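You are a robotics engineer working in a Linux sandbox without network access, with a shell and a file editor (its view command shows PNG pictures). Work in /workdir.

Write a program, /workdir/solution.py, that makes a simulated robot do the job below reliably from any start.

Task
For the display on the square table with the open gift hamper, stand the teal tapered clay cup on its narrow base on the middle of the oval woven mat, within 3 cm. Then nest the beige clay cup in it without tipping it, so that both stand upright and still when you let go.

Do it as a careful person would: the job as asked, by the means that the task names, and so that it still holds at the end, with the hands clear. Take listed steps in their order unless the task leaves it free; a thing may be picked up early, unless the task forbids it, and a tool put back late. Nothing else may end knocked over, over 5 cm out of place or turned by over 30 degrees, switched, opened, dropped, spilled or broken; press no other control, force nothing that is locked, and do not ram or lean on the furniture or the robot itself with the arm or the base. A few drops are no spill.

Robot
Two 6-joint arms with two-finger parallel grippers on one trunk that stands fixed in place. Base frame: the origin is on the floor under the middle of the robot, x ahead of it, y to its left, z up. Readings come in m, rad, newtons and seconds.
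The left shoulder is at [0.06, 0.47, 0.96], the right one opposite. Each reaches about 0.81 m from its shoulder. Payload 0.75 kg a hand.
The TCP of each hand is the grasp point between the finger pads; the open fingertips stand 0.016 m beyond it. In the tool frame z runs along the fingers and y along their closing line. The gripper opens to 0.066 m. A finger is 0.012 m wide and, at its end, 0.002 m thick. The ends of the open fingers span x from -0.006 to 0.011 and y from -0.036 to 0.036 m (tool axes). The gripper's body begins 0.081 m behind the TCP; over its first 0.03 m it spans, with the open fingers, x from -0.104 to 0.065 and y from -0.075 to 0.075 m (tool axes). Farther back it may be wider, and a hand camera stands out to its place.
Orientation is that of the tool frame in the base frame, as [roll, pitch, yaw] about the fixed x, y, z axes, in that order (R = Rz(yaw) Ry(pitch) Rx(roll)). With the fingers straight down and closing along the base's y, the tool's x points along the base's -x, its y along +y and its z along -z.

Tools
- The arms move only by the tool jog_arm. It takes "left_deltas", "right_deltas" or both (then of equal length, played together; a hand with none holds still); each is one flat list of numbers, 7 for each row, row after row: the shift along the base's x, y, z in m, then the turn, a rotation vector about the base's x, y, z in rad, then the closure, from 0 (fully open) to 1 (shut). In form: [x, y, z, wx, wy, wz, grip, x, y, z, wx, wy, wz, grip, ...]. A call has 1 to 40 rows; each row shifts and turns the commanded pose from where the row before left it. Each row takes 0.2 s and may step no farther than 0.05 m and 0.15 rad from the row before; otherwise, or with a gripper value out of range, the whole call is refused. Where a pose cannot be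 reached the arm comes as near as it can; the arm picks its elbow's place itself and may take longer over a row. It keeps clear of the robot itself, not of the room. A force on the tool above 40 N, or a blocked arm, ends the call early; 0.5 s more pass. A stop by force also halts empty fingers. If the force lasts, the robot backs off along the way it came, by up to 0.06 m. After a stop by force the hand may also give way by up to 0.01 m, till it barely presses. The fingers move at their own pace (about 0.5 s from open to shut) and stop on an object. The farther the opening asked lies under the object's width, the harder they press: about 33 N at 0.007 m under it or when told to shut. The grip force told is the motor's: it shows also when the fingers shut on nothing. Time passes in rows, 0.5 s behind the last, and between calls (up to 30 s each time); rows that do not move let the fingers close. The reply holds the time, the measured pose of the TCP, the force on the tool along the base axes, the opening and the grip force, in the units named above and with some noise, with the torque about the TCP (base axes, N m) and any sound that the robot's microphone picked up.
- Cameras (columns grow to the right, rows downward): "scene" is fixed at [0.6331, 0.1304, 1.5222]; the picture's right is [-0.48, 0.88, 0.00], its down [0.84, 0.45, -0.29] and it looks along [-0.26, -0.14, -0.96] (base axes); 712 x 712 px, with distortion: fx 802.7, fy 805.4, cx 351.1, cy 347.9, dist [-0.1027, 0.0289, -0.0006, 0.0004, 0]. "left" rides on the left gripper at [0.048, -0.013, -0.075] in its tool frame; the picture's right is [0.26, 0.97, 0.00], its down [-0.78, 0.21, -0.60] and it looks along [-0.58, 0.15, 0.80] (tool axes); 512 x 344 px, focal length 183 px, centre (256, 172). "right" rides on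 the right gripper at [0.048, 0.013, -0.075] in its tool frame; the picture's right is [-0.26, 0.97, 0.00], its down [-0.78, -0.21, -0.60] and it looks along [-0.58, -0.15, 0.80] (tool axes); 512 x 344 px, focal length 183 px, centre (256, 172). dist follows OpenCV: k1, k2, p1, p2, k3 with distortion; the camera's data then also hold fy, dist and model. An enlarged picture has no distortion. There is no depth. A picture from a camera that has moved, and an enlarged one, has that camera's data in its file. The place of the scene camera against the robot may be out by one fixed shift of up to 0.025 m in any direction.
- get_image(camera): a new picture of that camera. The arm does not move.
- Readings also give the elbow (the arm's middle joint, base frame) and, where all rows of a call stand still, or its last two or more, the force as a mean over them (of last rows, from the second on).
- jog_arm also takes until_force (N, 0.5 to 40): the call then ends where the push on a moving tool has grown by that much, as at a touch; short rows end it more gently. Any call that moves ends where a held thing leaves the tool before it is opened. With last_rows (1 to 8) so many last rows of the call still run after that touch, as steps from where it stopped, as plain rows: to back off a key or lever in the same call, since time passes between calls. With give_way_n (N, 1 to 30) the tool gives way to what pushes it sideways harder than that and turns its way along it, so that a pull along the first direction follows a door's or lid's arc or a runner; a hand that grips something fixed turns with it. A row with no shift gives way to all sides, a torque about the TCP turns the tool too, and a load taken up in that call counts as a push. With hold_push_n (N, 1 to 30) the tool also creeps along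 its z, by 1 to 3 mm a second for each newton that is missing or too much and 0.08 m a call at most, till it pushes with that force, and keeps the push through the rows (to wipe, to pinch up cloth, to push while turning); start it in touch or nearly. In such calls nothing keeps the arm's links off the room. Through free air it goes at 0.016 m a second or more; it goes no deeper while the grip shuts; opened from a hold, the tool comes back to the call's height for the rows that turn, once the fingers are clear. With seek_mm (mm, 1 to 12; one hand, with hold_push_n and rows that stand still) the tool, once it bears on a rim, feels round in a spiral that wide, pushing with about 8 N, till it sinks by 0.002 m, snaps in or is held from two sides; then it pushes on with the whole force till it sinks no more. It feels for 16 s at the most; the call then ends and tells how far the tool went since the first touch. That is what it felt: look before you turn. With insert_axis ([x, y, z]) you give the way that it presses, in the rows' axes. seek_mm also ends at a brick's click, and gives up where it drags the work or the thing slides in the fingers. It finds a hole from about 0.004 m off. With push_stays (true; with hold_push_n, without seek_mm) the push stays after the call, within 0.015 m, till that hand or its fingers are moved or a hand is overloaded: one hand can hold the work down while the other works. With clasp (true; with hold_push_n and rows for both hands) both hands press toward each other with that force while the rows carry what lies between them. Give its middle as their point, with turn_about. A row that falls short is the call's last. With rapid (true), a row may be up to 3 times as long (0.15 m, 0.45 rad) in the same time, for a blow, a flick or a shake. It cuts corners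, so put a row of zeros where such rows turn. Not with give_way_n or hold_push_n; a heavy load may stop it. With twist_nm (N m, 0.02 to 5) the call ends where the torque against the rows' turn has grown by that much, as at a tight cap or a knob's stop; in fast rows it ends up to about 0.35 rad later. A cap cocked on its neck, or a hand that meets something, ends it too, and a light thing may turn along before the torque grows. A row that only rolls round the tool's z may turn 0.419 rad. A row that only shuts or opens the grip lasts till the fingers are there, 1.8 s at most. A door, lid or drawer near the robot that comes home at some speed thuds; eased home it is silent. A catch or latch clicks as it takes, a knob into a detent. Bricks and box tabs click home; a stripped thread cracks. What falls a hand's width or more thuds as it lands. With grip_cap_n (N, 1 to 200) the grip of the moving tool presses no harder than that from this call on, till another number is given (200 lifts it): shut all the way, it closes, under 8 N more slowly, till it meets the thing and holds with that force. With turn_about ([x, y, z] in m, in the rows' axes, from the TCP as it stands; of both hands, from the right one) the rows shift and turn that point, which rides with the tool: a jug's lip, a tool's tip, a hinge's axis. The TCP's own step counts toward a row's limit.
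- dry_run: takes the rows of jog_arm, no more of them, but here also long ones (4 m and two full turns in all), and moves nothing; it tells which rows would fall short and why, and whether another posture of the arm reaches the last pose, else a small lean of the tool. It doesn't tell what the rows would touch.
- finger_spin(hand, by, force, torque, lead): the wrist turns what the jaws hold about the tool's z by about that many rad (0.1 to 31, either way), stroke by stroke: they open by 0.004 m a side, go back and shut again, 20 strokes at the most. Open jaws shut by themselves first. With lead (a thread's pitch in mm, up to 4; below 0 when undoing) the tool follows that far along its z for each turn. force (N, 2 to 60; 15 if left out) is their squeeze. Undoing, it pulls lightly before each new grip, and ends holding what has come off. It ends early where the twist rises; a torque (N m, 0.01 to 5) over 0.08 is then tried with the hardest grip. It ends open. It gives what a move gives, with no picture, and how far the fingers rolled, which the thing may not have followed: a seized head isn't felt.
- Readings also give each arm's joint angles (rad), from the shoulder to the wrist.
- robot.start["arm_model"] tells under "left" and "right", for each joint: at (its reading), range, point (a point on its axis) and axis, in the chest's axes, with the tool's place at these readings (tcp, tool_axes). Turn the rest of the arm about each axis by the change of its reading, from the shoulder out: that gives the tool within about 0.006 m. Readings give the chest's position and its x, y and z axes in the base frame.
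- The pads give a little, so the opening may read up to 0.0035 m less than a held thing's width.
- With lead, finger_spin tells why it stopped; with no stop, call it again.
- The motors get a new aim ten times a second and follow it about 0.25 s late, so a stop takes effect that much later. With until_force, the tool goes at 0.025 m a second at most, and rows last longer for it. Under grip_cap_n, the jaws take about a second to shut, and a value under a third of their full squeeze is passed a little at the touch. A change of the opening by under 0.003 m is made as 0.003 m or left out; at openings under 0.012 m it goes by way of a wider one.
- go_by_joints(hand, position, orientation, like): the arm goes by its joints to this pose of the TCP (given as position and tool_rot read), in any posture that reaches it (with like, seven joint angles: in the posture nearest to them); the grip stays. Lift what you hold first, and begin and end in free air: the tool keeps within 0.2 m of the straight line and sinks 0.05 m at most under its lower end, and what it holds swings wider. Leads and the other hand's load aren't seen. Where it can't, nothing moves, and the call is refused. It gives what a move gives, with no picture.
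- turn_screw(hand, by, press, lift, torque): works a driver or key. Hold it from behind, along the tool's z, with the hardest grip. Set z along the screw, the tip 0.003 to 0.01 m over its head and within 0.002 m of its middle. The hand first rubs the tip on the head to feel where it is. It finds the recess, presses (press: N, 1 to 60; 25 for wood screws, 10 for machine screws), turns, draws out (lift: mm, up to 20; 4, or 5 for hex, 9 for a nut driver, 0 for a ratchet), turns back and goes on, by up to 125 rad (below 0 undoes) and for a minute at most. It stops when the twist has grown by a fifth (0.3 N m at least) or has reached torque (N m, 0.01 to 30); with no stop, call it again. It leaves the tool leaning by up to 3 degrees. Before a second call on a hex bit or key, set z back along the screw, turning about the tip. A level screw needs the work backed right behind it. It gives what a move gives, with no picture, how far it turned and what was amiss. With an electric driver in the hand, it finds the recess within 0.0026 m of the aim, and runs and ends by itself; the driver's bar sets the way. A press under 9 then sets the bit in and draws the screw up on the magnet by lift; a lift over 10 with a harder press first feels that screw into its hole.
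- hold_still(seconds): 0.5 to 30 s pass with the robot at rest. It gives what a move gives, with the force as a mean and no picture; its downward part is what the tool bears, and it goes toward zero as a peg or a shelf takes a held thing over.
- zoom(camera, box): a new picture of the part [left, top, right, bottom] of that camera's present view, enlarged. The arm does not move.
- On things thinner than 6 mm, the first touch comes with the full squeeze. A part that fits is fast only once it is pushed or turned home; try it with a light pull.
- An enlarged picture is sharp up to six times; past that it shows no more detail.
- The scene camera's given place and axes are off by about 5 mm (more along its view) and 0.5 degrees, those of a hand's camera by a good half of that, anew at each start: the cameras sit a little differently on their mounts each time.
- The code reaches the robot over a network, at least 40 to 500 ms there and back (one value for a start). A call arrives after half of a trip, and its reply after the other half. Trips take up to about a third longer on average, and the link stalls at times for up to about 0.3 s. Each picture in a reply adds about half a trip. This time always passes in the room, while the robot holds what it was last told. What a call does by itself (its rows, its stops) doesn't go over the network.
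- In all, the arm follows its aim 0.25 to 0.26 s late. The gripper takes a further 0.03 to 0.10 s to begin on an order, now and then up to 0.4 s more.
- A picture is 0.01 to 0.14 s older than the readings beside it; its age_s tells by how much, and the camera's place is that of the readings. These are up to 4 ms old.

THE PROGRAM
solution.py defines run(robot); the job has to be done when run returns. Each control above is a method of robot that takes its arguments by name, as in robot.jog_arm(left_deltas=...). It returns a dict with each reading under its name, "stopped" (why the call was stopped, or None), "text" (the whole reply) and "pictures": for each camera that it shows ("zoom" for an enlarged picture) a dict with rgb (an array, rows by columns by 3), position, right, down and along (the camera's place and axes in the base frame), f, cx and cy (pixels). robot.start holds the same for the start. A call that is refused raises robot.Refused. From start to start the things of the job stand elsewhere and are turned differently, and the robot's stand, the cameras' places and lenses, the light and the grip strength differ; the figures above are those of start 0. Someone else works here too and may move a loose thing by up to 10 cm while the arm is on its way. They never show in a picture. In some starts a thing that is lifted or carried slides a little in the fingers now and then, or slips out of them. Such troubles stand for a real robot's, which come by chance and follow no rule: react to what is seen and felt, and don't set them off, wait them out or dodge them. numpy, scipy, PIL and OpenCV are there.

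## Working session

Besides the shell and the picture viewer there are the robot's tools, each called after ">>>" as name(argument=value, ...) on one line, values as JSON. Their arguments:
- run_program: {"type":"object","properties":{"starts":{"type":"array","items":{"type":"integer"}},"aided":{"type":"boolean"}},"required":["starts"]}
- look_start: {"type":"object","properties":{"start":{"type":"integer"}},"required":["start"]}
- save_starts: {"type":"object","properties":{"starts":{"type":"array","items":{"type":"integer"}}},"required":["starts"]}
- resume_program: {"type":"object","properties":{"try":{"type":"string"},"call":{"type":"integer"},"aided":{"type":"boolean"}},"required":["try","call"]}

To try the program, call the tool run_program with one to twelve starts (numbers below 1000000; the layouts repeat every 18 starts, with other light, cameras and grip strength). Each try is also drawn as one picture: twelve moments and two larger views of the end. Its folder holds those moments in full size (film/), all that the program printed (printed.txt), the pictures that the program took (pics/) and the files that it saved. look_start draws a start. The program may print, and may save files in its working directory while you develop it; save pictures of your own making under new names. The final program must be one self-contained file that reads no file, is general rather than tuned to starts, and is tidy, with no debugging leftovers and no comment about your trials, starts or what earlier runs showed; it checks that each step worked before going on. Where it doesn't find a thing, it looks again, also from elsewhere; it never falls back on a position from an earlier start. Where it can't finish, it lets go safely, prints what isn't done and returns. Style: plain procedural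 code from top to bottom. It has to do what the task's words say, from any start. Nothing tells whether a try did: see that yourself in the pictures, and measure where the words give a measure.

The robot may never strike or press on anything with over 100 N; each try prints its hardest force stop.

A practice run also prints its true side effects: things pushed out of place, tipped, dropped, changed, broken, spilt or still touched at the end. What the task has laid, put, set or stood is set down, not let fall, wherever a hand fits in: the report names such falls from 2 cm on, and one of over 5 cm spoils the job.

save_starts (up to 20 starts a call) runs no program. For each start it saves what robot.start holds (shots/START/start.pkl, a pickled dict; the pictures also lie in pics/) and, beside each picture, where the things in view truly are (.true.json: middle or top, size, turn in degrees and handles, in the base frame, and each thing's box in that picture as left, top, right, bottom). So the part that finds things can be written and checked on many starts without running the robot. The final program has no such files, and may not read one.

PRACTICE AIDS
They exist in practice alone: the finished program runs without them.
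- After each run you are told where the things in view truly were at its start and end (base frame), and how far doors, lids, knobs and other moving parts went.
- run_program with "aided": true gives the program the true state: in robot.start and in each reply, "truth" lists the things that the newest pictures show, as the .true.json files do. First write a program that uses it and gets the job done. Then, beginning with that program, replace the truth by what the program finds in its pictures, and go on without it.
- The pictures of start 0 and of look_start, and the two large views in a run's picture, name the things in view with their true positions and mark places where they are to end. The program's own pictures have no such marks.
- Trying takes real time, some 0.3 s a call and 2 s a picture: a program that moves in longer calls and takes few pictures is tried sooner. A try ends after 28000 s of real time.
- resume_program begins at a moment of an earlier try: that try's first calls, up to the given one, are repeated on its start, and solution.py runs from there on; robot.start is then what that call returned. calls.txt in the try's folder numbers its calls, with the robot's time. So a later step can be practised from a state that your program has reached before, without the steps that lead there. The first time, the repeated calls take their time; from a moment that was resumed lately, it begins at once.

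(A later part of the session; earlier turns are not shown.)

>>> run_program(starts=[159,160,161,162,163,164,165,166,167,168,169,170])

```text
start 159: the program ran to its end; ended at 232 s after 226 calls; force stops 0; side effects: none; picture: runs/024_start159/film.png
truly, at the start (base frame, m): clay cup middle [0.555, 0.197, 0.661], turned 34.0 degrees; oval woven mat middle [0.431, 0.019, 0.623], turned -135.0 degrees; clay cup middle [0.461, -0.17, 0.661], turned 94.0 degrees; agarbatti stick middle [0.381, -0.069, 0.712], turned -135.0 degrees; incense box middle [0.54, -0.221, 0.737], turned -143.0 degrees; snack jar middle [0.602, -0.094, 0.726], turned -146.0 degrees; incense holder middle [0.375, -0.075, 0.641], turned -135.0 degrees; spice jar middle [0.658, -0.047, 0.725], turned -154.0 degrees; snack jar middle [0.619, 0.033, 0.718], turned -162.0 degrees; snack jar middle [0.633, 0.109, 0.717], turned -170.0 degrees; incense box middle [0.687, 0.008, 0.756], turned -115.0 degrees; hamper insert middle [0.645, -0.004, 0.654], turned -102.0 degrees; snack jar middle [0.697, 0.075, 0.736], turned -178.0 degrees; hamper lid middle [0.76, -0.028, 0.763], turned -102.0 degrees; hamper box middle [0.671, -0.009, 0.672], turned -102.0 degrees
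truly, at the end (base frame, m): clay cup middle [0.43, 0.026, 0.667], turned 15.0 degrees; oval woven mat middle [0.431, 0.019, 0.623], turned -135.0 degrees; clay cup middle [0.43, 0.026, 0.701], turned 123.0 degrees; agarbatti stick middle [0.381, -0.068, 0.712], turned -135.0 degrees; incense holder middle [0.375, -0.075, 0.641], turned -135.0 degrees
Done: the cups stand nested on the middle of the mat.
S teal:l14 d+0 S beige:r-14 in45 rel43/4° in47 rel45/3° in44 rel43/3° in46 rel45/1° in39 rel35/1° S rise 33.5/0.1° | 232s 226 calls cpu 35

start 160: the program ran to its end; ended at 196 s after 161 calls; force stops 0; side effects: none; picture: runs/024_start160/film.png
truly, at the start (base frame, m): clay cup middle [0.621, 0.197, 0.661], turned -135.0 degrees; oval woven mat middle [0.477, 0.027, 0.623], turned -135.0 degrees; clay cup middle [0.491, -0.177, 0.661], turned -49.0 degrees; agarbatti stick middle [0.427, -0.061, 0.712], turned -135.0 degrees; incense box middle [0.585, -0.214, 0.737], turned -143.0 degrees; incense holder middle [0.421, -0.067, 0.641], turned -135.0 degrees; snack jar middle [0.648, -0.086, 0.726], turned -146.0 degrees; snack jar middle [0.665, 0.04, 0.718], turned -162.0 degrees; spice jar middle [0.704, -0.04, 0.725], turned -154.0 degrees; incense box middle [0.733, 0.016, 0.756], turned -115.0 degrees; hamper insert middle [0.691, 0.004, 0.654], turned -102.0 degrees; snack jar middle [0.679, 0.117, 0.717], turned -170.0 degrees; hamper box middle [0.717, -0.001, 0.672], turned -102.0 degrees; snack jar middle [0.743, 0.083, 0.736], turned -178.0 degrees; hamper lid middle [0.806, -0.02, 0.763], turned -102.0 degrees
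truly, at the end (base frame, m): clay cup middle [0.489, 0.029, 0.667], turned -150.0 degrees; oval woven mat middle [0.477, 0.027, 0.623], turned -135.0 degrees; clay cup middle [0.489, 0.029, 0.702], turned -114.0 degrees; agarbatti stick middle [0.427, -0.061, 0.712], turned -135.0 degrees
Done: the cups stand nested on the middle of the mat.
S teal:l28 d+1 S beige:r28 in45 rel36/4° S rise 36.0/6.9° beige:l28 in37 rel37/2° S rise 34.5/1.1° | 196s 161 calls cpu 40

start 161: the program ran to its end; ended at 172 s after 133 calls; force stops 0; side effects: none; picture: runs/024_start161/film.png
truly, at the start (base frame, m): clay cup middle [0.625, 0.205, 0.661], turned 30.0 degrees; oval woven mat middle [0.496, 0.024, 0.623], turned -135.0 degrees; clay cup middle [0.528, -0.16, 0.661], turned 33.0 degrees; agarbatti stick middle [0.447, -0.064, 0.712], turned -135.0 degrees; incense box middle [0.605, -0.216, 0.737], turned -143.0 degrees; incense holder middle [0.441, -0.07, 0.641], turned -135.0 degrees; snack jar middle [0.699, 0.114, 0.717], turned -170.0 degrees; snack jar middle [0.668, -0.089, 0.726], turned -146.0 degrees; snack jar middle [0.684, 0.038, 0.718], turned -162.0 degrees; snack jar middle [0.763, 0.08, 0.736], turned -178.0 degrees; spice jar middle [0.724, -0.042, 0.725], turned -154.0 degrees; incense box middle [0.753, 0.013, 0.756], turned -115.0 degrees
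truly, at the end (base frame, m): clay cup middle [0.502, 0.023, 0.667], turned 49.0 degrees; oval woven mat middle [0.496, 0.024, 0.623], turned -135.0 degrees; clay cup middle [0.502, 0.023, 0.702], turned 13.0 degrees; agarbatti stick middle [0.447, -0.063, 0.712], turned -135.0 degrees
Done: the cups stand nested on the middle of the mat.
S teal:l28 d+4 S beige:r28 in47 rel45/6° in39 rel38/3° S rise 34.5/1.9° | 172s 133 calls cpu 32

start 162: the program ran to its end; ended at 223 s after 182 calls; force stops 0; side effects: none; picture: runs/024_start162/film.png
truly, at the start (base frame, m): clay cup middle [0.587, 0.177, 0.661], turned -135.0 degrees; oval woven mat middle [0.443, 0.007, 0.623], turned -135.0 degrees; clay cup middle [0.487, -0.17, 0.661], turned 137.0 degrees; agarbatti stick middle [0.393, -0.081, 0.712], turned -135.0 degrees; incense box middle [0.552, -0.233, 0.737], turned -143.0 degrees; snack jar middle [0.614, -0.106, 0.726], turned -146.0 degrees; incense holder middle [0.387, -0.087, 0.641], turned -135.0 degrees; snack jar middle [0.631, 0.021, 0.718], turned -162.0 degrees; spice jar middle [0.67, -0.059, 0.725], turned -154.0 degrees; incense box middle [0.699, -0.004, 0.756], turned -115.0 degrees; hamper insert middle [0.657, -0.015, 0.654], turned -102.0 degrees; snack jar middle [0.645, 0.097, 0.717], turned -170.0 degrees; hamper box middle [0.683, -0.021, 0.672], turned -102.0 degrees; snack jar middle [0.709, 0.063, 0.736], turned -178.0 degrees; hamper lid middle [0.772, -0.04, 0.763], turned -102.0 degrees; display table middle [0.594, -0.059, 0.31], turned -135.0 degrees
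truly, at the end (base frame, m): clay cup middle [0.449, 0.007, 0.667], turned -143.0 degrees; oval woven mat middle [0.443, 0.007, 0.623], turned -135.0 degrees; clay cup middle [0.449, 0.007, 0.702], turned 72.0 degrees; agarbatti stick middle [0.393, -0.08, 0.712], turned -135.0 degrees
Done: the cups stand nested on the middle of the mat.
S teal:l28 lost S teal:l28 d+2 S beige:r21 in43 rel43/3° in44 rel44/2° in36 rel34/1° S rise 34.0/0.4° | 223s 182 calls cpu 40

start 163: the program ran to its end; ended at 471 s after 437 calls; force stops 3, the hardest at 40 N; side effects: none; picture: runs/024_start163/film.png
truly, at the start (base frame, m): clay cup middle [0.62, 0.214, 0.661], turned -135.0 degrees; oval woven mat middle [0.476, 0.045, 0.623], turned -135.0 degrees; clay cup middle [0.496, -0.158, 0.661], turned -49.0 degrees; agarbatti stick middle [0.426, -0.043, 0.712], turned -135.0 degrees; incense holder middle [0.42, -0.05, 0.641], turned -135.0 degrees; incense box middle [0.585, -0.196, 0.737], turned -143.0 degrees; snack jar middle [0.647, -0.068, 0.726], turned -146.0 degrees; snack jar middle [0.678, 0.135, 0.717], turned -170.0 degrees; snack jar middle [0.664, 0.058, 0.718], turned -162.0 degrees; spice jar middle [0.703, -0.022, 0.725], turned -154.0 degrees
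truly, at the end (base frame, m): clay cup middle [0.48, 0.046, 0.667], turned -165.0 degrees; oval woven mat middle [0.476, 0.045, 0.623], turned -135.0 degrees; clay cup middle [0.48, 0.046, 0.702], turned -129.0 degrees; agarbatti stick middle [0.426, -0.043, 0.712], turned -135.0 degrees
Done: the cups stand nested on the middle of the mat.
S teal:l28 d+2 S beige:r28 in47 rel48/2° in46 rel45/3° #153!stopped in row 1 (right hand): the force on the to in48 rel46/2° #189!stopped in row 1 (right hand): the force on the to in47 rel47/1° in47 rel48/1° in47 rel47/2° in48 rel48/1° #329!stopped in row 3 (right hand): the force on the to S rise 44.5/1.3° beige:l21 in38 rel34/5° in37 rel33/1° S rise 34.5/2.3° | 471s 437 calls cpu 59

start 164: the program ran to its end; ended at 187 s after 148 calls; force stops 0; side effects: none; picture: runs/024_start164/film.png
truly, at the start (base frame, m): clay cup middle [0.573, 0.22, 0.661], turned -135.0 degrees; oval woven mat middle [0.429, 0.05, 0.623], turned -135.0 degrees; clay cup middle [0.457, -0.145, 0.661], turned -142.0 degrees; agarbatti stick middle [0.38, -0.038, 0.712], turned -135.0 degrees; incense holder middle [0.373, -0.044, 0.641], turned -135.0 degrees; incense box middle [0.538, -0.19, 0.737], turned -143.0 degrees; snack jar middle [0.631, 0.14, 0.717], turned -170.0 degrees; snack jar middle [0.601, -0.063, 0.726], turned -146.0 degrees; snack jar middle [0.617, 0.064, 0.718], turned -162.0 degrees; snack jar middle [0.696, 0.106, 0.736], turned -178.0 degrees; spice jar middle [0.656, -0.016, 0.725], turned -154.0 degrees; incense box middle [0.686, 0.039, 0.756], turned -115.0 degrees
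truly, at the end (base frame, m): clay cup middle [0.445, 0.059, 0.667], turned -90.0 degrees; oval woven mat middle [0.429, 0.05, 0.623], turned -135.0 degrees; clay cup middle [0.444, 0.058, 0.703], turned -162.0 degrees; agarbatti stick middle [0.38, -0.038, 0.712], turned -135.0 degrees
Done: the cups stand nested on the middle of the mat.
S teal:l14 d+4 S beige:r28 in43 rel44/1° in37 rel36/1° S rise 35.0/3.9° | 187s 148 calls cpu 32

start 165: the program ran to its end; ended at 437 s after 298 calls; force stops 0; side effects: none; picture: runs/024_start165/film.png
truly, at the start (base frame, m): clay cup middle [0.54, -0.492, 0.661], turned 180.0 degrees; oval woven mat middle [0.318, -0.51, 0.623], turned 180.0 degrees; clay cup middle [0.203, -0.674, 0.661], turned 9.0 degrees; agarbatti stick middle [0.221, -0.537, 0.712], turned 180.0 degrees; snack jar middle [0.525, -0.589, 0.717], turned 145.0 degrees; snack jar middle [0.46, -0.634, 0.718], turned 153.0 degrees; incense box middle [0.491, -0.699, 0.756], turned -160.0 degrees; snack jar middle [0.546, -0.659, 0.736], turned 137.0 degrees; snack jar middle [0.359, -0.711, 0.726], turned 169.0 degrees; incense holder middle [0.212, -0.537, 0.641], turned 180.0 degrees; spice jar middle [0.431, -0.718, 0.725], turned 161.0 degrees; hamper insert middle [0.453, -0.678, 0.654], turned -147.0 degrees; hamper box middle [0.468, -0.7, 0.672], turned -147.0 degrees; hamper lid middle [0.517, -0.776, 0.763], turned -147.0 degrees; incense box middle [0.225, -0.757, 0.737], turned 172.0 degrees
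truly, at the end (base frame, m): clay cup middle [0.332, -0.512, 0.667], turned 143.0 degrees; oval woven mat middle [0.317, -0.51, 0.623], turned -180.0 degrees; clay cup middle [0.332, -0.512, 0.704], turned -37.0 degrees; agarbatti stick middle [0.22, -0.537, 0.712], turned -180.0 degrees
Not done: the beige cup is in the teal one, but leans
S teal:r21 d-4 S beige:r14 in38 rel37/3° S rise 34.5/5.4° beige:r14 lost S rise 35.0/5.4° beige:r14 in37 rel35/4° S rise 35.5/5.2° beige:r14 in38 rel36/4° S rise None/5.3° rise 35.5/5.1° beige:r14 in38 rel36/4° S rise 36.0/6.2° | 438s 298 calls cpu 76

start 166: the program ran to its end; ended at 338 s after 196 calls; force stops 0; side effects: none; picture: runs/024_start166/film.png
truly, at the start (base frame, m): clay cup middle [0.597, 0.158, 0.661], turned 55.0 degrees; oval woven mat middle [0.465, -0.015, 0.623], turned -135.0 degrees; clay cup middle [0.498, -0.202, 0.661], turned -127.0 degrees; agarbatti stick middle [0.416, -0.103, 0.712], turned -135.0 degrees; incense box middle [0.574, -0.256, 0.737], turned -143.0 degrees; incense holder middle [0.409, -0.11, 0.641], turned -135.0 degrees; snack jar middle [0.637, -0.128, 0.726], turned -146.0 degrees; snack jar middle [0.667, 0.075, 0.717], turned -170.0 degrees; spice jar middle [0.693, -0.082, 0.725], turned -154.0 degrees; snack jar middle [0.653, -0.002, 0.718], turned -162.0 degrees; incense box middle [0.722, -0.027, 0.756], turned -115.0 degrees; snack jar middle [0.732, 0.041, 0.736], turned -178.0 degrees; hamper insert middle [0.679, -0.038, 0.654], turned -102.0 degrees
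truly, at the end (base frame, m): clay cup middle [0.476, -0.011, 0.667], turned 50.0 degrees; oval woven mat middle [0.465, -0.015, 0.623], turned -135.0 degrees; clay cup middle [0.476, -0.01, 0.707], turned -126.0 degrees; agarbatti stick middle [0.416, -0.103, 0.712], turned -135.0 degrees; incense holder middle [0.41, -0.109, 0.641], turned -135.0 degrees
Done: the cups stand nested on the middle of the mat.
S teal:l28 d+2 S beige:r21 #72!stopped in row 8 (right hand): the held thing left S beige:r7 in47 rel45/6° in42 rel40/4° S rise 38.5/4.5° rise 39.0/4.8° beige:l28 lost S rise 38.5/4.5° rise 39.5/4.5° | 338s 196 calls cpu 56

start 167: the program ran to its end; ended at 224 s after 199 calls; force stops 0; side effects: none; picture: runs/024_start167/film.png
truly, at the start (base frame, m): clay cup middle [0.59, 0.189, 0.661], turned -27.0 degrees; oval woven mat middle [0.452, -0.002, 0.623], turned -135.0 degrees; clay cup middle [0.497, -0.18, 0.661], turned 27.0 degrees; agarbatti stick middle [0.402, -0.09, 0.712], turned -135.0 degrees; incense box middle [0.561, -0.242, 0.737], turned -143.0 degrees; incense holder middle [0.396, -0.096, 0.641], turned -135.0 degrees; snack jar middle [0.623, -0.115, 0.726], turned -146.0 degrees; snack jar middle [0.654, 0.088, 0.717], turned -170.0 degrees; snack jar middle [0.64, 0.012, 0.718], turned -162.0 degrees; spice jar middle [0.679, -0.068, 0.725], turned -154.0 degrees
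truly, at the end (base frame, m): clay cup middle [0.455, 0.0, 0.667], turned -32.0 degrees; oval woven mat middle [0.452, -0.002, 0.623], turned -135.0 degrees; clay cup middle [0.455, 0.001, 0.701], turned 4.0 degrees; agarbatti stick middle [0.403, -0.089, 0.712], turned -135.0 degrees; incense holder middle [0.396, -0.096, 0.641], turned -135.0 degrees
Done: the cups stand nested on the middle of the mat.
S teal:l28 #28 slide-8 d-1 S beige:r21 in46 rel42/5° in43 rel41/4° in44 rel43/1° in38 rel32/1° S rise 33.0/0.7° | 224s 199 calls cpu 33

start 168: the program ran to its end; ended at 235 s after 149 calls; force stops 0; side effects: none; picture: runs/024_start168/film.png
truly, at the start (base frame, m): clay cup middle [0.3, 0.709, 0.661], turned -90.0 degrees; oval woven mat middle [0.318, 0.487, 0.623], turned -90.0 degrees; clay cup middle [0.468, 0.373, 0.661], turned 66.0 degrees; agarbatti stick middle [0.345, 0.39, 0.712], turned -90.0 degrees; snack jar middle [0.519, 0.528, 0.726], turned -101.0 degrees; incense box middle [0.565, 0.394, 0.737], turned -98.0 degrees; snack jar middle [0.441, 0.629, 0.718], turned -117.0 degrees; incense holder middle [0.345, 0.381, 0.641], turned -90.0 degrees; spice jar middle [0.526, 0.601, 0.725], turned -109.0 degrees; incense box middle [0.507, 0.66, 0.756], turned -70.0 degrees; snack jar middle [0.397, 0.694, 0.717], turned -125.0 degrees; snack jar middle [0.467, 0.715, 0.736], turned -133.0 degrees; hamper insert middle [0.485, 0.622, 0.654], turned -57.0 degrees; hamper lid middle [0.584, 0.686, 0.763], turned -57.0 degrees; hamper box middle [0.508, 0.637, 0.672], turned -57.0 degrees
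truly, at the end (base frame, m): clay cup middle [0.302, 0.49, 0.667], turned -142.0 degrees; oval woven mat middle [0.318, 0.487, 0.623], turned -90.0 degrees; clay cup middle [0.301, 0.49, 0.702], turned 110.0 degrees; agarbatti stick middle [0.345, 0.39, 0.712], turned -90.0 degrees; incense holder middle [0.345, 0.381, 0.641], turned -90.0 degrees
Done: the cups stand nested on the middle of the mat.
S teal:l28 d+5 S beige:l-7 #66 slide-8 in39 rel38/4° S rise 36.0/5.6° beige:l14 in37 rel33/2° S rise 33.5/2.1° | 235s 149 calls cpu 41

start 169: the program ran to its end; ended at 235 s after 188 calls; force stops 0; side effects: none; picture: runs/024_start169/film.png
truly, at the start (base frame, m): clay cup middle [0.573, 0.219, 0.661], turned -135.0 degrees; oval woven mat middle [0.428, 0.05, 0.623], turned -135.0 degrees; clay cup middle [0.473, -0.135, 0.661], turned 128.0 degrees; agarbatti stick middle [0.379, -0.038, 0.712], turned -135.0 degrees; incense box middle [0.537, -0.191, 0.737], turned -143.0 degrees; snack jar middle [0.6, -0.063, 0.726], turned -146.0 degrees; incense holder middle [0.373, -0.044, 0.641], turned -135.0 degrees; spice jar middle [0.656, -0.017, 0.725], turned -154.0 degrees; snack jar middle [0.616, 0.063, 0.718], turned -162.0 degrees; incense box middle [0.685, 0.038, 0.756], turned -115.0 degrees; snack jar middle [0.631, 0.14, 0.717], turned -170.0 degrees; hamper insert middle [0.643, 0.027, 0.654], turned -102.0 degrees; hamper lid middle [0.758, 0.002, 0.763], turned -102.0 degrees; hamper box middle [0.669, 0.021, 0.672], turned -102.0 degrees; snack jar middle [0.695, 0.106, 0.736], turned -178.0 degrees; display table middle [0.58, -0.017, 0.31], turned -135.0 degrees
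truly, at the end (base frame, m): clay cup middle [0.434, 0.048, 0.667], turned -135.0 degrees; oval woven mat middle [0.429, 0.05, 0.623], turned -135.0 degrees; clay cup middle [0.434, 0.048, 0.702], turned 153.0 degrees; agarbatti stick middle [0.379, -0.038, 0.712], turned -135.0 degrees
Done: the cups stand nested on the middle of the mat.
S teal:l21 d+2 S beige:r7 in45 rel44/2° in44 rel36/4° S rise 35.0/4.9° beige:l14 in37 rel32/1° S rise 32.5/0.9° | 235s 188 calls cpu 43

start 170: the program ran to its end; ended at 193 s after 144 calls; force stops 0; side effects: none; picture: runs/024_start170/film.png
truly, at the start (base frame, m): clay cup middle [0.597, 0.167, 0.661], turned -135.0 degrees; oval woven mat middle [0.453, -0.003, 0.623], turned -135.0 degrees; clay cup middle [0.49, -0.189, 0.661], turned -66.0 degrees; agarbatti stick middle [0.403, -0.09, 0.712], turned -135.0 degrees; incense box middle [0.561, -0.243, 0.737], turned -143.0 degrees; incense holder middle [0.397, -0.097, 0.641], turned -135.0 degrees; snack jar middle [0.655, 0.088, 0.717], turned -170.0 degrees; snack jar middle [0.624, -0.115, 0.726], turned -146.0 degrees; snack jar middle [0.641, 0.011, 0.718], turned -162.0 degrees; snack jar middle [0.719, 0.053, 0.736], turned -178.0 degrees; spice jar middle [0.68, -0.069, 0.725], turned -154.0 degrees; incense box middle [0.709, -0.014, 0.756], turned -115.0 degrees
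truly, at the end (base frame, m): clay cup middle [0.456, -0.006, 0.667], turned -156.0 degrees; oval woven mat middle [0.453, -0.003, 0.623], turned -135.0 degrees; clay cup middle [0.456, -0.006, 0.701], turned -48.0 degrees; agarbatti stick middle [0.403, -0.09, 0.712], turned -135.0 degrees; incense holder middle [0.397, -0.097, 0.641], turned -135.0 degrees
Done: the cups stand nested on the middle of the mat.
S teal:l28 d+5 S beige:r21 lost S beige:r0 #82 slide-7 in45 rel43/2° in36 rel32/1° S rise 32.5/0.3° | 193s 144 calls cpu 43
```

View /workdir/runs/024_start165/film.png

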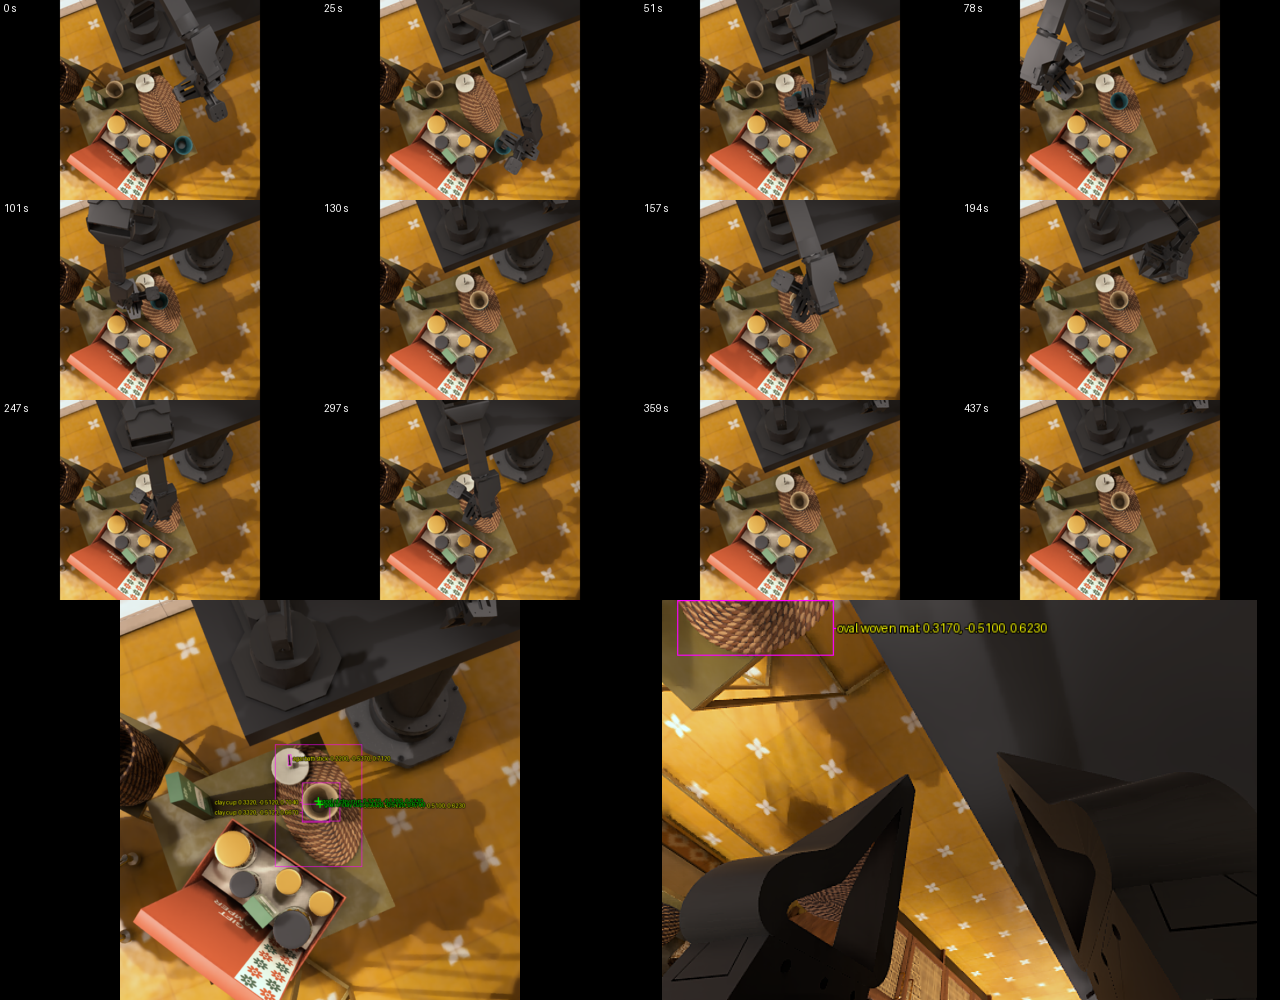

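```bash
cd /workdir && ls runs/024_start165 runs/024_start165/film; ls runs/024_start165/pics | tail -20; grep -n "spot\|\*\*\|LOWERED\|look" runs/024_start165/log.txt | tail -90 | cut -c1-220
```

```text
runs/024_start165:
calls.txt
film
film.png
log.pkl
log.txt
pics
printed.txt
solution.py

runs/024_start165/film:
00_0s.png
01_25s.png
02_51s.png
03_78s.png
04_101s.png
05_130s.png
06_157s.png
07_194s.png
08_247s.png
09_297s.png
10_359s.png
11_437s.png
294_right.json
294_right.png
308_right.json
308_right.png
319_right.json
319_right.png
321_right.json
321_right.png
326_scene.json
326_scene.png
327_zoom.json
327_zoom.png
328_zoom.json
328_zoom.png
329_zoom.json
329_zoom.png
331_right.json
331_right.png
332_zoom.json
332_zoom.png
172:    look turn [-4.9 -1.9  3.9] (193) joint [-5.  -1.8 -0.8] place [ 9. -7. -1.] => skew [-4.5  1.3  4.7] shift [11.  3.  1.]
174:    spot beige nested rim [ 0.3371 -0.5045  0.7435] moved [-1.   3.5 -3. ] tilt [5.3 0.9] val 1.20 seen 1.00 sharp 1.41 tint 0.67
175:  ** rise 34.5/5.4°
181:    look turn [ 3.4  2.6 -1.5] (220) joint [ 3.4  2.6 -1.5] place [ 6. -3. -0.] => skew [-1.   3.8  3.3] shift [17.  1.  1.]
186:    look turn [ 0.8 -0.3  1.4] (185) joint [ 0.8 -0.4  1.5] place [-6.  7.  1.] => skew [-0.3  3.4  4.8] shift [12.  8.  1.]
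187:    spot beige standing rim [ 0.3403 -0.5069  0.745 ] moved [2.2 1.  3.5] tilt [4.3 4.3] val 0.74 seen 1.00 sharp 1.08 tint 0.66
191:    look turn [-0.   0.3  0. ] (212) => skew [-0.3  3.6  4.8] shift [12.  8.  1.]
192:    spot beige standing rim [ 0.3321 -0.5032  0.7373] moved [-8.2  3.7 -7.8] tilt [6.7 2.2] val 0.64 seen 0.89 sharp 0.98 tint 0.74
196:    look turn [ 0.3 -0.3  0.3] (193) => skew [-0.1  3.4  5.1] shift [12.  8.  1.]
197:    spot beige near rim [ 0.3329 -0.5046  0.737 ] moved [ 0.8 -1.4 -0.3] tilt [6.9 1.7] val 0.58 seen 0.80 sharp 0.99 tint 0.86
203:    look turn [ 0.2 -0.2  0. ] (142) => skew [-0.   3.3  5.1] shift [12.  8.  1.]
204:    spot beige near rim [ 0.3368 -0.5081  0.7431] moved [ 3.8 -3.5  6.1] tilt [5.3 0.6] val 0.68 seen 0.73 sharp 1.27 tint 0.51
205:  ** beige:r14 lost
216:    spot beige mapping rim [ 0.3389 -0.5083  0.751 ] moved [ 7.3 -6.3 35. ] tilt [-0.1  1. ] val 0.72 seen 1.00 sharp 1.38 tint 0.95
217:  ** S
221:    look turn [-4.5 -2.2 -2.2] (209) joint [-4.4 -2.2 -2.4] place [4. 0. 2.] => skew [-4.5  1.3  2.5] shift [16.  8.  3.]
223:    spot beige nested rim [ 0.3374 -0.5     0.7451] moved [-0.6  7.9 -1.4] tilt [5.4 0.6] val 1.19 seen 1.00 sharp 1.42 tint 0.65
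224:  ** rise 35.0/5.4°
230:    look turn [3.4 2.6 0.8] (212) joint [3.3 2.6 0.8] place [ 0. -4.  0.] => skew [-1.1  3.7  3.4] shift [16.  4.  3.]
234:    look turn [-0.   0.1  0.2] (208) joint [-0.   0.1  0.3] place [-3.  2. -1.] => skew [-1.2  3.8  3.7] shift [14.  7.  2.]
238:    look turn [ 0.3 -0.1  0.2] (161) joint [ 0.2 -0.2  0.2] place [-2. -0. -1.] => skew [-0.9  3.6  3.9] shift [12.  7.  1.]
243:    look turn [0.5 0.1 0.7] (226) joint [0.5 0.1 0.7] place [1. 1. 0.] => skew [-0.5  3.6  4.6] shift [13.  7.  1.]
244:    spot beige standing rim [ 0.342  -0.5079  0.748 ] moved [3.9 0.1 6. ] tilt [4.7 2. ] val 0.73 seen 1.00 sharp 1.12 tint 0.63
247:    look turn [ 0.1 -0.1  0.3] (212) => skew [-0.4  3.6  4.8] shift [13.  7.  1.]
248:    spot beige standing rim [ 0.3383 -0.5076  0.7438] moved [-3.6  0.2 -4.2] tilt [5.6 0.2] val 0.75 seen 0.89 sharp 1.18 tint 0.70
252:    look turn [0.2 0.  0.3] (201) => skew [-0.3  3.6  5. ] shift [13.  7.  1.]
253:    spot beige near rim [ 0.3386 -0.5089  0.7443] moved [ 0.3 -1.3  0.5] tilt [4.9 0.1] val 0.76 seen 0.80 sharp 1.29 tint 0.67
257:    look turn [ 0.4 -0.2 -0. ] (153) => skew [-0.1  3.4  5. ] shift [13.  7.  1.]
258:    spot beige near rim [ 0.3383 -0.509   0.7435] moved [-0.3 -0.1 -0.8] tilt [ 4.8 -0.4] val 0.91 seen 0.75 sharp 1.31 tint 0.59
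259:  ** beige:r14
275:    look turn [-0.7  0.4 -0.3] (142) => skew [-0.2  3.5  4.9] shift [13.  7. -0.]
276:    spot beige held rim [ 0.3383 -0.5023  0.7722] moved [-0.5  2.3  1.1] tilt [-1.2 -2.2] val 0.66 seen 0.45 sharp 1.22 tint 0.71
287:    LOWERED aim [ 0.3386 -0.5057  0.707 ] high 37.5
288:  ** in37
291:    look turn [-0.3  0.1  0.1] (136) => skew [-0.3  3.5  4.9] shift [13.  7. -0.]
292:    spot beige released rim [ 0.3409 -0.504   0.7417] moved [ 2.3  1.7 -4.8] tilt [-0.5  3.8] val 0.79 seen 0.71 sharp 1.24 tint 0.69
293:  ** rel35/4°
304:    spot beige mapping rim [ 0.3459 -0.5081  0.7709] moved [11.4 -9.1 54.9] tilt [1.6 1.2] val 0.65 seen 1.00 sharp 1.15 tint 0.81
305:  ** S
309:    look turn [-4.2 -2.5 -1.9] (203) joint [-4.3 -2.5 -2.8] place [6. 1. 2.] => skew [-4.6  1.2  2. ] shift [19.  9.  2.]
311:    spot beige nested rim [ 0.3431 -0.4969  0.7445] moved [ 1.2  9.3 -2. ] tilt [-0.3  5.2] val 1.15 seen 1.00 sharp 1.41 tint 0.64
312:  ** rise 35.5/5.2°
318:    look turn [3.2 2.9 1. ] (300) joint [3.2 2.9 1. ] place [-3. -4.  1.] => skew [-1.3  4.   3.2] shift [16.  5.  3.]
322:    look turn [0.5 0.1 0.1] (179) joint [0.4 0.1 0.2] place [-2. -1. -1.] => skew [-0.9  4.   3.4] shift [14.  4.  2.]
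327:    look turn [0.3 0.  0.7] (152) joint [ 0.3 -0.   0.8] place [-1.  1.  0.] => skew [-0.7  4.   4.2] shift [14.  5.  2.]
328:    spot beige standing rim [ 0.3415 -0.505   0.7441] moved [-0.4  1.3  1.6] tilt [-0.3  5.5] val 0.85 seen 1.00 sharp 1.21 tint 0.76
331:    look turn [0.1 0.  0.3] (175) => skew [-0.7  4.   4.4] shift [14.  5.  2.]
332:    spot beige standing rim [ 0.3413 -0.5052  0.7439] moved [-0.2 -0.3 -0.2] tilt [-0.   5.9] val 0.77 seen 0.91 sharp 1.14 tint 0.74
335:    look turn [ 0.  -0.1  0.3] (212) => skew [-0.7  3.9  4.6] shift [14.  5.  2.]
336:    spot beige near rim [ 0.3418 -0.5058  0.7441] moved [ 0.5 -0.6  0.2] tilt [-0.2  5. ] val 0.71 seen 0.82 sharp 1.21 tint 0.63
339:    look turn [-0.  -0.3  0.5] (174) => skew [-0.7  3.8  4.8] shift [14.  5.  2.]
340:    spot beige near rim [ 0.3416 -0.5061  0.7435] moved [-0.3 -0.3 -0.5] tilt [-0.9  4.5] val 0.83 seen 0.75 sharp 1.32 tint 0.56
341:  ** beige:r14
358:    look turn [-0.1 -0.   0.1] (140) => skew [-0.7  3.7  4.9] shift [14.  5.  1.]
359:    spot beige held rim [ 0.3403 -0.506   0.7724] moved [-0.3  2.2  1.3] tilt [-1.2 -2.2] val 0.65 seen 0.45 sharp 1.19 tint 0.69
370:    LOWERED aim [ 0.3385 -0.5067  0.707 ] high 38.1
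371:  ** in38
374:    look turn [ 0.1 -0.2  0.3] (140) => skew [-0.7  3.7  4.9] shift [14.  5.  1.]
375:    spot beige released rim [ 0.3432 -0.5096  0.7427] moved [ 4.8 -2.9 -3.8] tilt [2.  3.6] val 0.78 seen 0.71 sharp 1.28 tint 0.65
376:  ** rel36/4°
387:    spot beige mapping rim [ 0.3439 -0.5081  0.7563] moved [ 3.4 -6.1 40.3] tilt [ 0.8 -0.3] val 0.73 seen 1.00 sharp 1.30 tint 0.93
388:  ** S
392:    look turn [-3.7 -2.5 -2.7] (175) joint [-3.7 -2.5 -2.7] place [8. 4. 2.] => skew [-4.4  1.4  2.1] shift [21.  8.  3.]
394:    spot beige nested rim [ 0.3446 -0.5006  0.7451] moved [ 2.3  6.8 -1.4] tilt [2.6 4.6] val 1.22 seen 1.00 sharp 1.46 tint 0.66
395:  ** rise None/5.3°
399:    look turn [ 2.2  3.1 -0.3] (202) joint [2.  3.1 0.8] place [11.  2.  2.] => skew [2.  3.1 0.8] shift [11.  2.  2.]
401:    spot beige nested rim [ 0.3406 -0.5054  0.7558] moved [-1.7  2.   9.3] tilt [2.2 4.6] val 1.14 seen 1.00 sharp 1.47 tint 0.53
402:  ** rise 35.5/5.1°
408:    look turn [3.3 2.3 0.7] (230) joint [3.2 2.4 0.8] place [-6. -3.  1.] => skew [-1.2  3.6  3. ] shift [16.  5.  4.]
412:    look turn [0.4 0.1 1.5] (194) joint [ 0.4 -0.   1.5] place [-3.  3. -2.] => skew [-0.9  3.6  4.6] shift [13.  8.  3.]
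413:    spot beige standing rim [ 0.3417 -0.5057  0.7443] moved [-0.5  1.7  1.8] tilt [2.8 5.5] val 0.82 seen 1.00 sharp 1.16 tint 0.75
416:    look turn [ 0.3 -0.   0.2] (191) => skew [-0.7  3.6  4.7] shift [13.  8.  3.]
417:    spot beige standing rim [ 0.3365 -0.5025  0.7375] moved [-5.3  3.2 -6.8] tilt [2.3 7.3] val 0.64 seen 0.91 sharp 0.91 tint 0.79
420:    look turn [0.3 0.1 0.2] (189) => skew [-0.5  3.6  4.8] shift [13.  8.  3.]
421:    spot beige near rim [ 0.3375 -0.5031  0.7404] moved [ 1.  -0.6  3. ] tilt [1.4 7.3] val 0.56 seen 0.82 sharp 0.94 tint 0.71
425:    look turn [-0.   0.   0.4] (152) => skew [-0.5  3.7  5. ] shift [13.  8.  3.]
426:    spot beige near rim [ 0.3403 -0.505   0.7439] moved [ 2.8 -1.9  3.4] tilt [2.  5.8] val 0.66 seen 0.73 sharp 1.20 tint 0.56
427:  ** beige:r14
442:    look turn [-0.4 -0.1  0. ] (139) => skew [-0.5  3.6  5. ] shift [13.  8.  1.]
443:    spot beige held rim [ 0.3366 -0.5023  0.7741] moved [-1.3  1.3  2.7] tilt [ 0.7 -3.8] val 0.64 seen 0.43 sharp 1.22 tint 0.67
454:    LOWERED aim [ 0.3363 -0.5036  0.707 ] high 38.0
455:  ** in38
458:    look turn [ 0.1  0.4 -0.4] (124) => skew [-0.5  3.7  5. ] shift [13.  8.  1.]
459:    spot beige released rim [ 0.3425 -0.5028  0.7428] moved [ 6.2  0.8 -3.7] tilt [0.4 4.3] val 0.66 seen 0.71 sharp 1.02 tint 0.70
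460:  ** rel36/4°
471:    spot beige mapping rim [ 0.3451 -0.506   0.7561] moved [ 7.6 -7.  40.1] tilt [0.5 0.4] val 0.75 seen 1.00 sharp 1.30 tint 0.90
472:  ** S
476:    look turn [-4.  -2.7 -2.5] (204) joint [-4.  -2.7 -2.7] place [6. 1. 1.] => skew [-4.6  1.2  2.1] shift [19.  9.  3.]
478:    spot beige nested rim [ 0.3449 -0.4973  0.7455] moved [ 1.3  7.9 -1. ] tilt [0.1 6.2] val 1.16 seen 1.00 sharp 1.42 tint 0.62
479:  ** rise 36.0/6.2°
```

```bash
cd /workdir && python - <<'E'
import cv2,glob,numpy as np
ims=[]
for s in (165,166,164,160):
    z=sorted(glob.glob(f'runs/024_start{s}/pics/*_zoom.png'))[-1]
    im=cv2.resize(cv2.imread(z),(480,480)); cv2.putText(im,str(s),(8,24),0,0.8,(255,255,255),2); ims.append(im)
cv2.imwrite('view/z.png',np.vstack([np.hstack(ims[:2]),np.hstack(ims[2:])]))
E
sed -n 259,295p runs/024_start165/log.txt | cut -c1-200
```

```text
  ** beige:r14
#152 228.9s r 1 rows d=[ 2.  0. -4.] -> [0.342, -0.5422, 0.733] err [-4.  1. -1.] deg [ 0.  0. -0.] F [-8.5, 1.9, 7.6] w 0.0443/0N 
#153 229.6s r 1 rows d=[ 4. -1. -0.] -> [0.3458, -0.5432, 0.7325] err [ 0.  0. -0.] deg [-0.  0. -0.] F [-12.1, 2.7, 5.6] w 0.0443/0N 
#154 230.9s r 2 rows d=[0. 0. 0.] -> [0.3472, -0.5438, 0.7328] err [ 1. -1.  0.] deg [-0. -0.  0.] F [-4.3, -0.2, 4.8] w 0.0040/33N 
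#155 231.8s r 2 rows d=[-2.  3.  4.] -> [0.3462, -0.5412, 0.7316] err [ 1. -1. -5.] deg [0. 1. 0.] F [11.6, -3.5, -3.4] w 0.0040/33N 
#156 232.6s r 1 rows d=[-1.  1.  4.] -> [0.3449, -0.5402, 0.7325] err [-1.  0. -3.] deg [ 0.  0. -0.] F [12.9, -3.3, -10.6] w 0.0040/33N 
#157 233.3s r 1 rows d=[ 1. -0.  4.] -> [0.3442, -0.54, 0.7346] err [-1.  1. -2.] deg [-0.  0. -0.] F [10.3, -1.9, -14.2] w 0.0040/33N 
#158 234.1s r 1 rows d=[ 1. -1.  4.] -> [0.3451, -0.5404, 0.7387] err [-1.  0.  0.] deg [-0.  0.  0.] F [8.5, -2.0, -14.5] w 0.0040/33N 
#159 234.8s r 1 rows d=[ 1. -0.  4.] -> [0.3467, -0.5403, 0.7428] err [1. 0. 0.] deg [-0. -0.  0.] F [11.2, -1.8, -13.1] w 0.0040/33N 
#160 235.6s r 1 rows d=[-1. -0.  4.] -> [0.3471, -0.5405, 0.7472] err [1. 0. 0.] deg [-0. -0.  0.] F [11.5, -2.8, -12.0] w 0.0040/33N 
#161 236.3s r 1 rows d=[-1. -0.  4.] -> [0.3446, -0.5407, 0.7518] err [-1. -0.  1.] deg [-0.  0.  0.] F [10.0, -1.8, -11.8] w 0.0040/32N 
#162 237.1s r 1 rows d=[1. 0. 4.] -> [0.3433, -0.5402, 0.7544] err [-2.  0. -1.] deg [-0.  1.  0.] F [2.9, 0.0, -12.2] w 0.0040/33N 
#163 237.8s r 1 rows d=[ 2. -0.  4.] -> [0.3449, -0.5405, 0.7583] err [-1.  0. -0.] deg [0. 0. 0.] F [3.2, 0.0, -11.6] w 0.0040/33N 
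#164 238.6s r 1 rows d=[ 1. -0.  4.] -> [0.347, -0.542, 0.763] err [ 1. -1.  1.] deg [-0. -1. -0.] F [5.6, -1.8, -12.1] w 0.0040/34N 
#165 239.3s r 1 rows d=[-1.  1.  1.] -> [0.3458, -0.5396, 0.7646] err [0. 1. 0.] deg [-0. -0. -0.] F [5.3, -2.1, -11.1] w 0.0040/33N 
#166 get_image right
    look turn [-0.7  0.4 -0.3] (142) => skew [-0.2  3.5  4.9] shift [13.  7. -0.]
    spot beige held rim [ 0.3383 -0.5023  0.7722] moved [-0.5  2.3  1.1] tilt [-1.2 -2.2] val 0.66 seen 0.45 sharp 1.22 tint 0.71
#167 240.7s r 1 rows d=[ 0. -3. -4.] -> [0.3477, -0.5428, 0.7689] err [ 2. -0.  8.] deg [-0. -1. -0.] F [-12.8, 3.1, 2.9] w 0.0040/33N 
#168 241.5s r 1 rows d=[-2.  0. -4.] -> [0.3465, -0.5427, 0.7653] err [1. 0. 0.] deg [ 0. -0.  0.] F [-12.8, 3.4, 2.9] w 0.0040/33N 
#169 242.2s r 1 rows d=[-1. -0. -4.] -> [0.3463, -0.5426, 0.7624] err [0. 0. 1.] deg [0. 0. 0.] F [-6.3, 1.8, 5.5] w 0.0040/33N 
#170 243.0s r 1 rows d=[-0. -0. -4.] -> [0.3484, -0.5435, 0.7594] err [ 3. -1.  1.] deg [-0. -0. -0.] F [1.0, 0.2, 5.4] w 0.0040/33N 
#171 243.7s r 1 rows d=[-3.  1. -4.] -> [0.348, -0.5435, 0.7558] err [ 2. -1.  0.] deg [-0. -0. -0.] F [4.8, -0.3, 4.4] w 0.0040/33N 
#172 244.5s r 1 rows d=[-2.  1. -4.] -> [0.3454, -0.544, 0.7515] err [-0. -1. -0.] deg [-0.  0. -0.] F [5.9, -2.0, 5.7] w 0.0040/33N 
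#173 245.2s r 1 rows d=[ 0.  1. -4.] -> [0.3458, -0.5425, 0.7472] err [-0.  0. -0.] deg [0. 0. 0.] F [3.8, 0.2, 4.6] w 0.0040/33N 
#174 246.0s r 1 rows d=[ 0. -0. -2.] -> [0.3455, -0.5422, 0.7443] err [-0.  1. -1.] deg [ 0. -0.  0.] F [5.2, -2.0, 3.3] w 0.0040/33N 
#175 247.3s r 4 rows d=[ 0. -1. -9.] -> [0.3426, -0.5416, 0.7352] err [-3.  1.  0.] deg [0. 0. 0.] F [-4.7, 1.0, 5.3] w 0.0040/33N 
#176 get_image right
    LOWERED aim [ 0.3386 -0.5057  0.707 ] high 37.5
  ** in37
#177 248.6s r 2 rows d=[0. 0. 0.] -> [0.3427, -0.5417, 0.735] err [ 0. -0. -0.] deg [0. 0. 0.] F [-3.1, 0.6, 5.9] w 0.0298/0N 
#178 get_image right
    look turn [-0.3  0.1  0.1] (136) => skew [-0.3  3.5  4.9] shift [13.  7. -0.]
    spot beige released rim [ 0.3409 -0.504   0.7417] moved [ 2.3  1.7 -4.8] tilt [-0.5  3.8] val 0.79 seen 0.71 sharp 1.24 tint 0.69
  ** rel35/4°
#179 250.5s r 4 rows d=[ 0.  0. 50.] -> [0.3394, -0.5422, 0.7751] err [ -3.  -1. -10.] deg [-0.  1. -0.] F [7.0, -2.6, -10.8] w 0.0298/0N 
#180 251.6s r 2 rows d=[0. 0. 0.] -> [0.3386, -0.5415, 0.7758] err [-1.  1.  1.] deg [ 0.  0. -0.] F [3.3, -1.4, -9.3] w 0.0439/0N 
```

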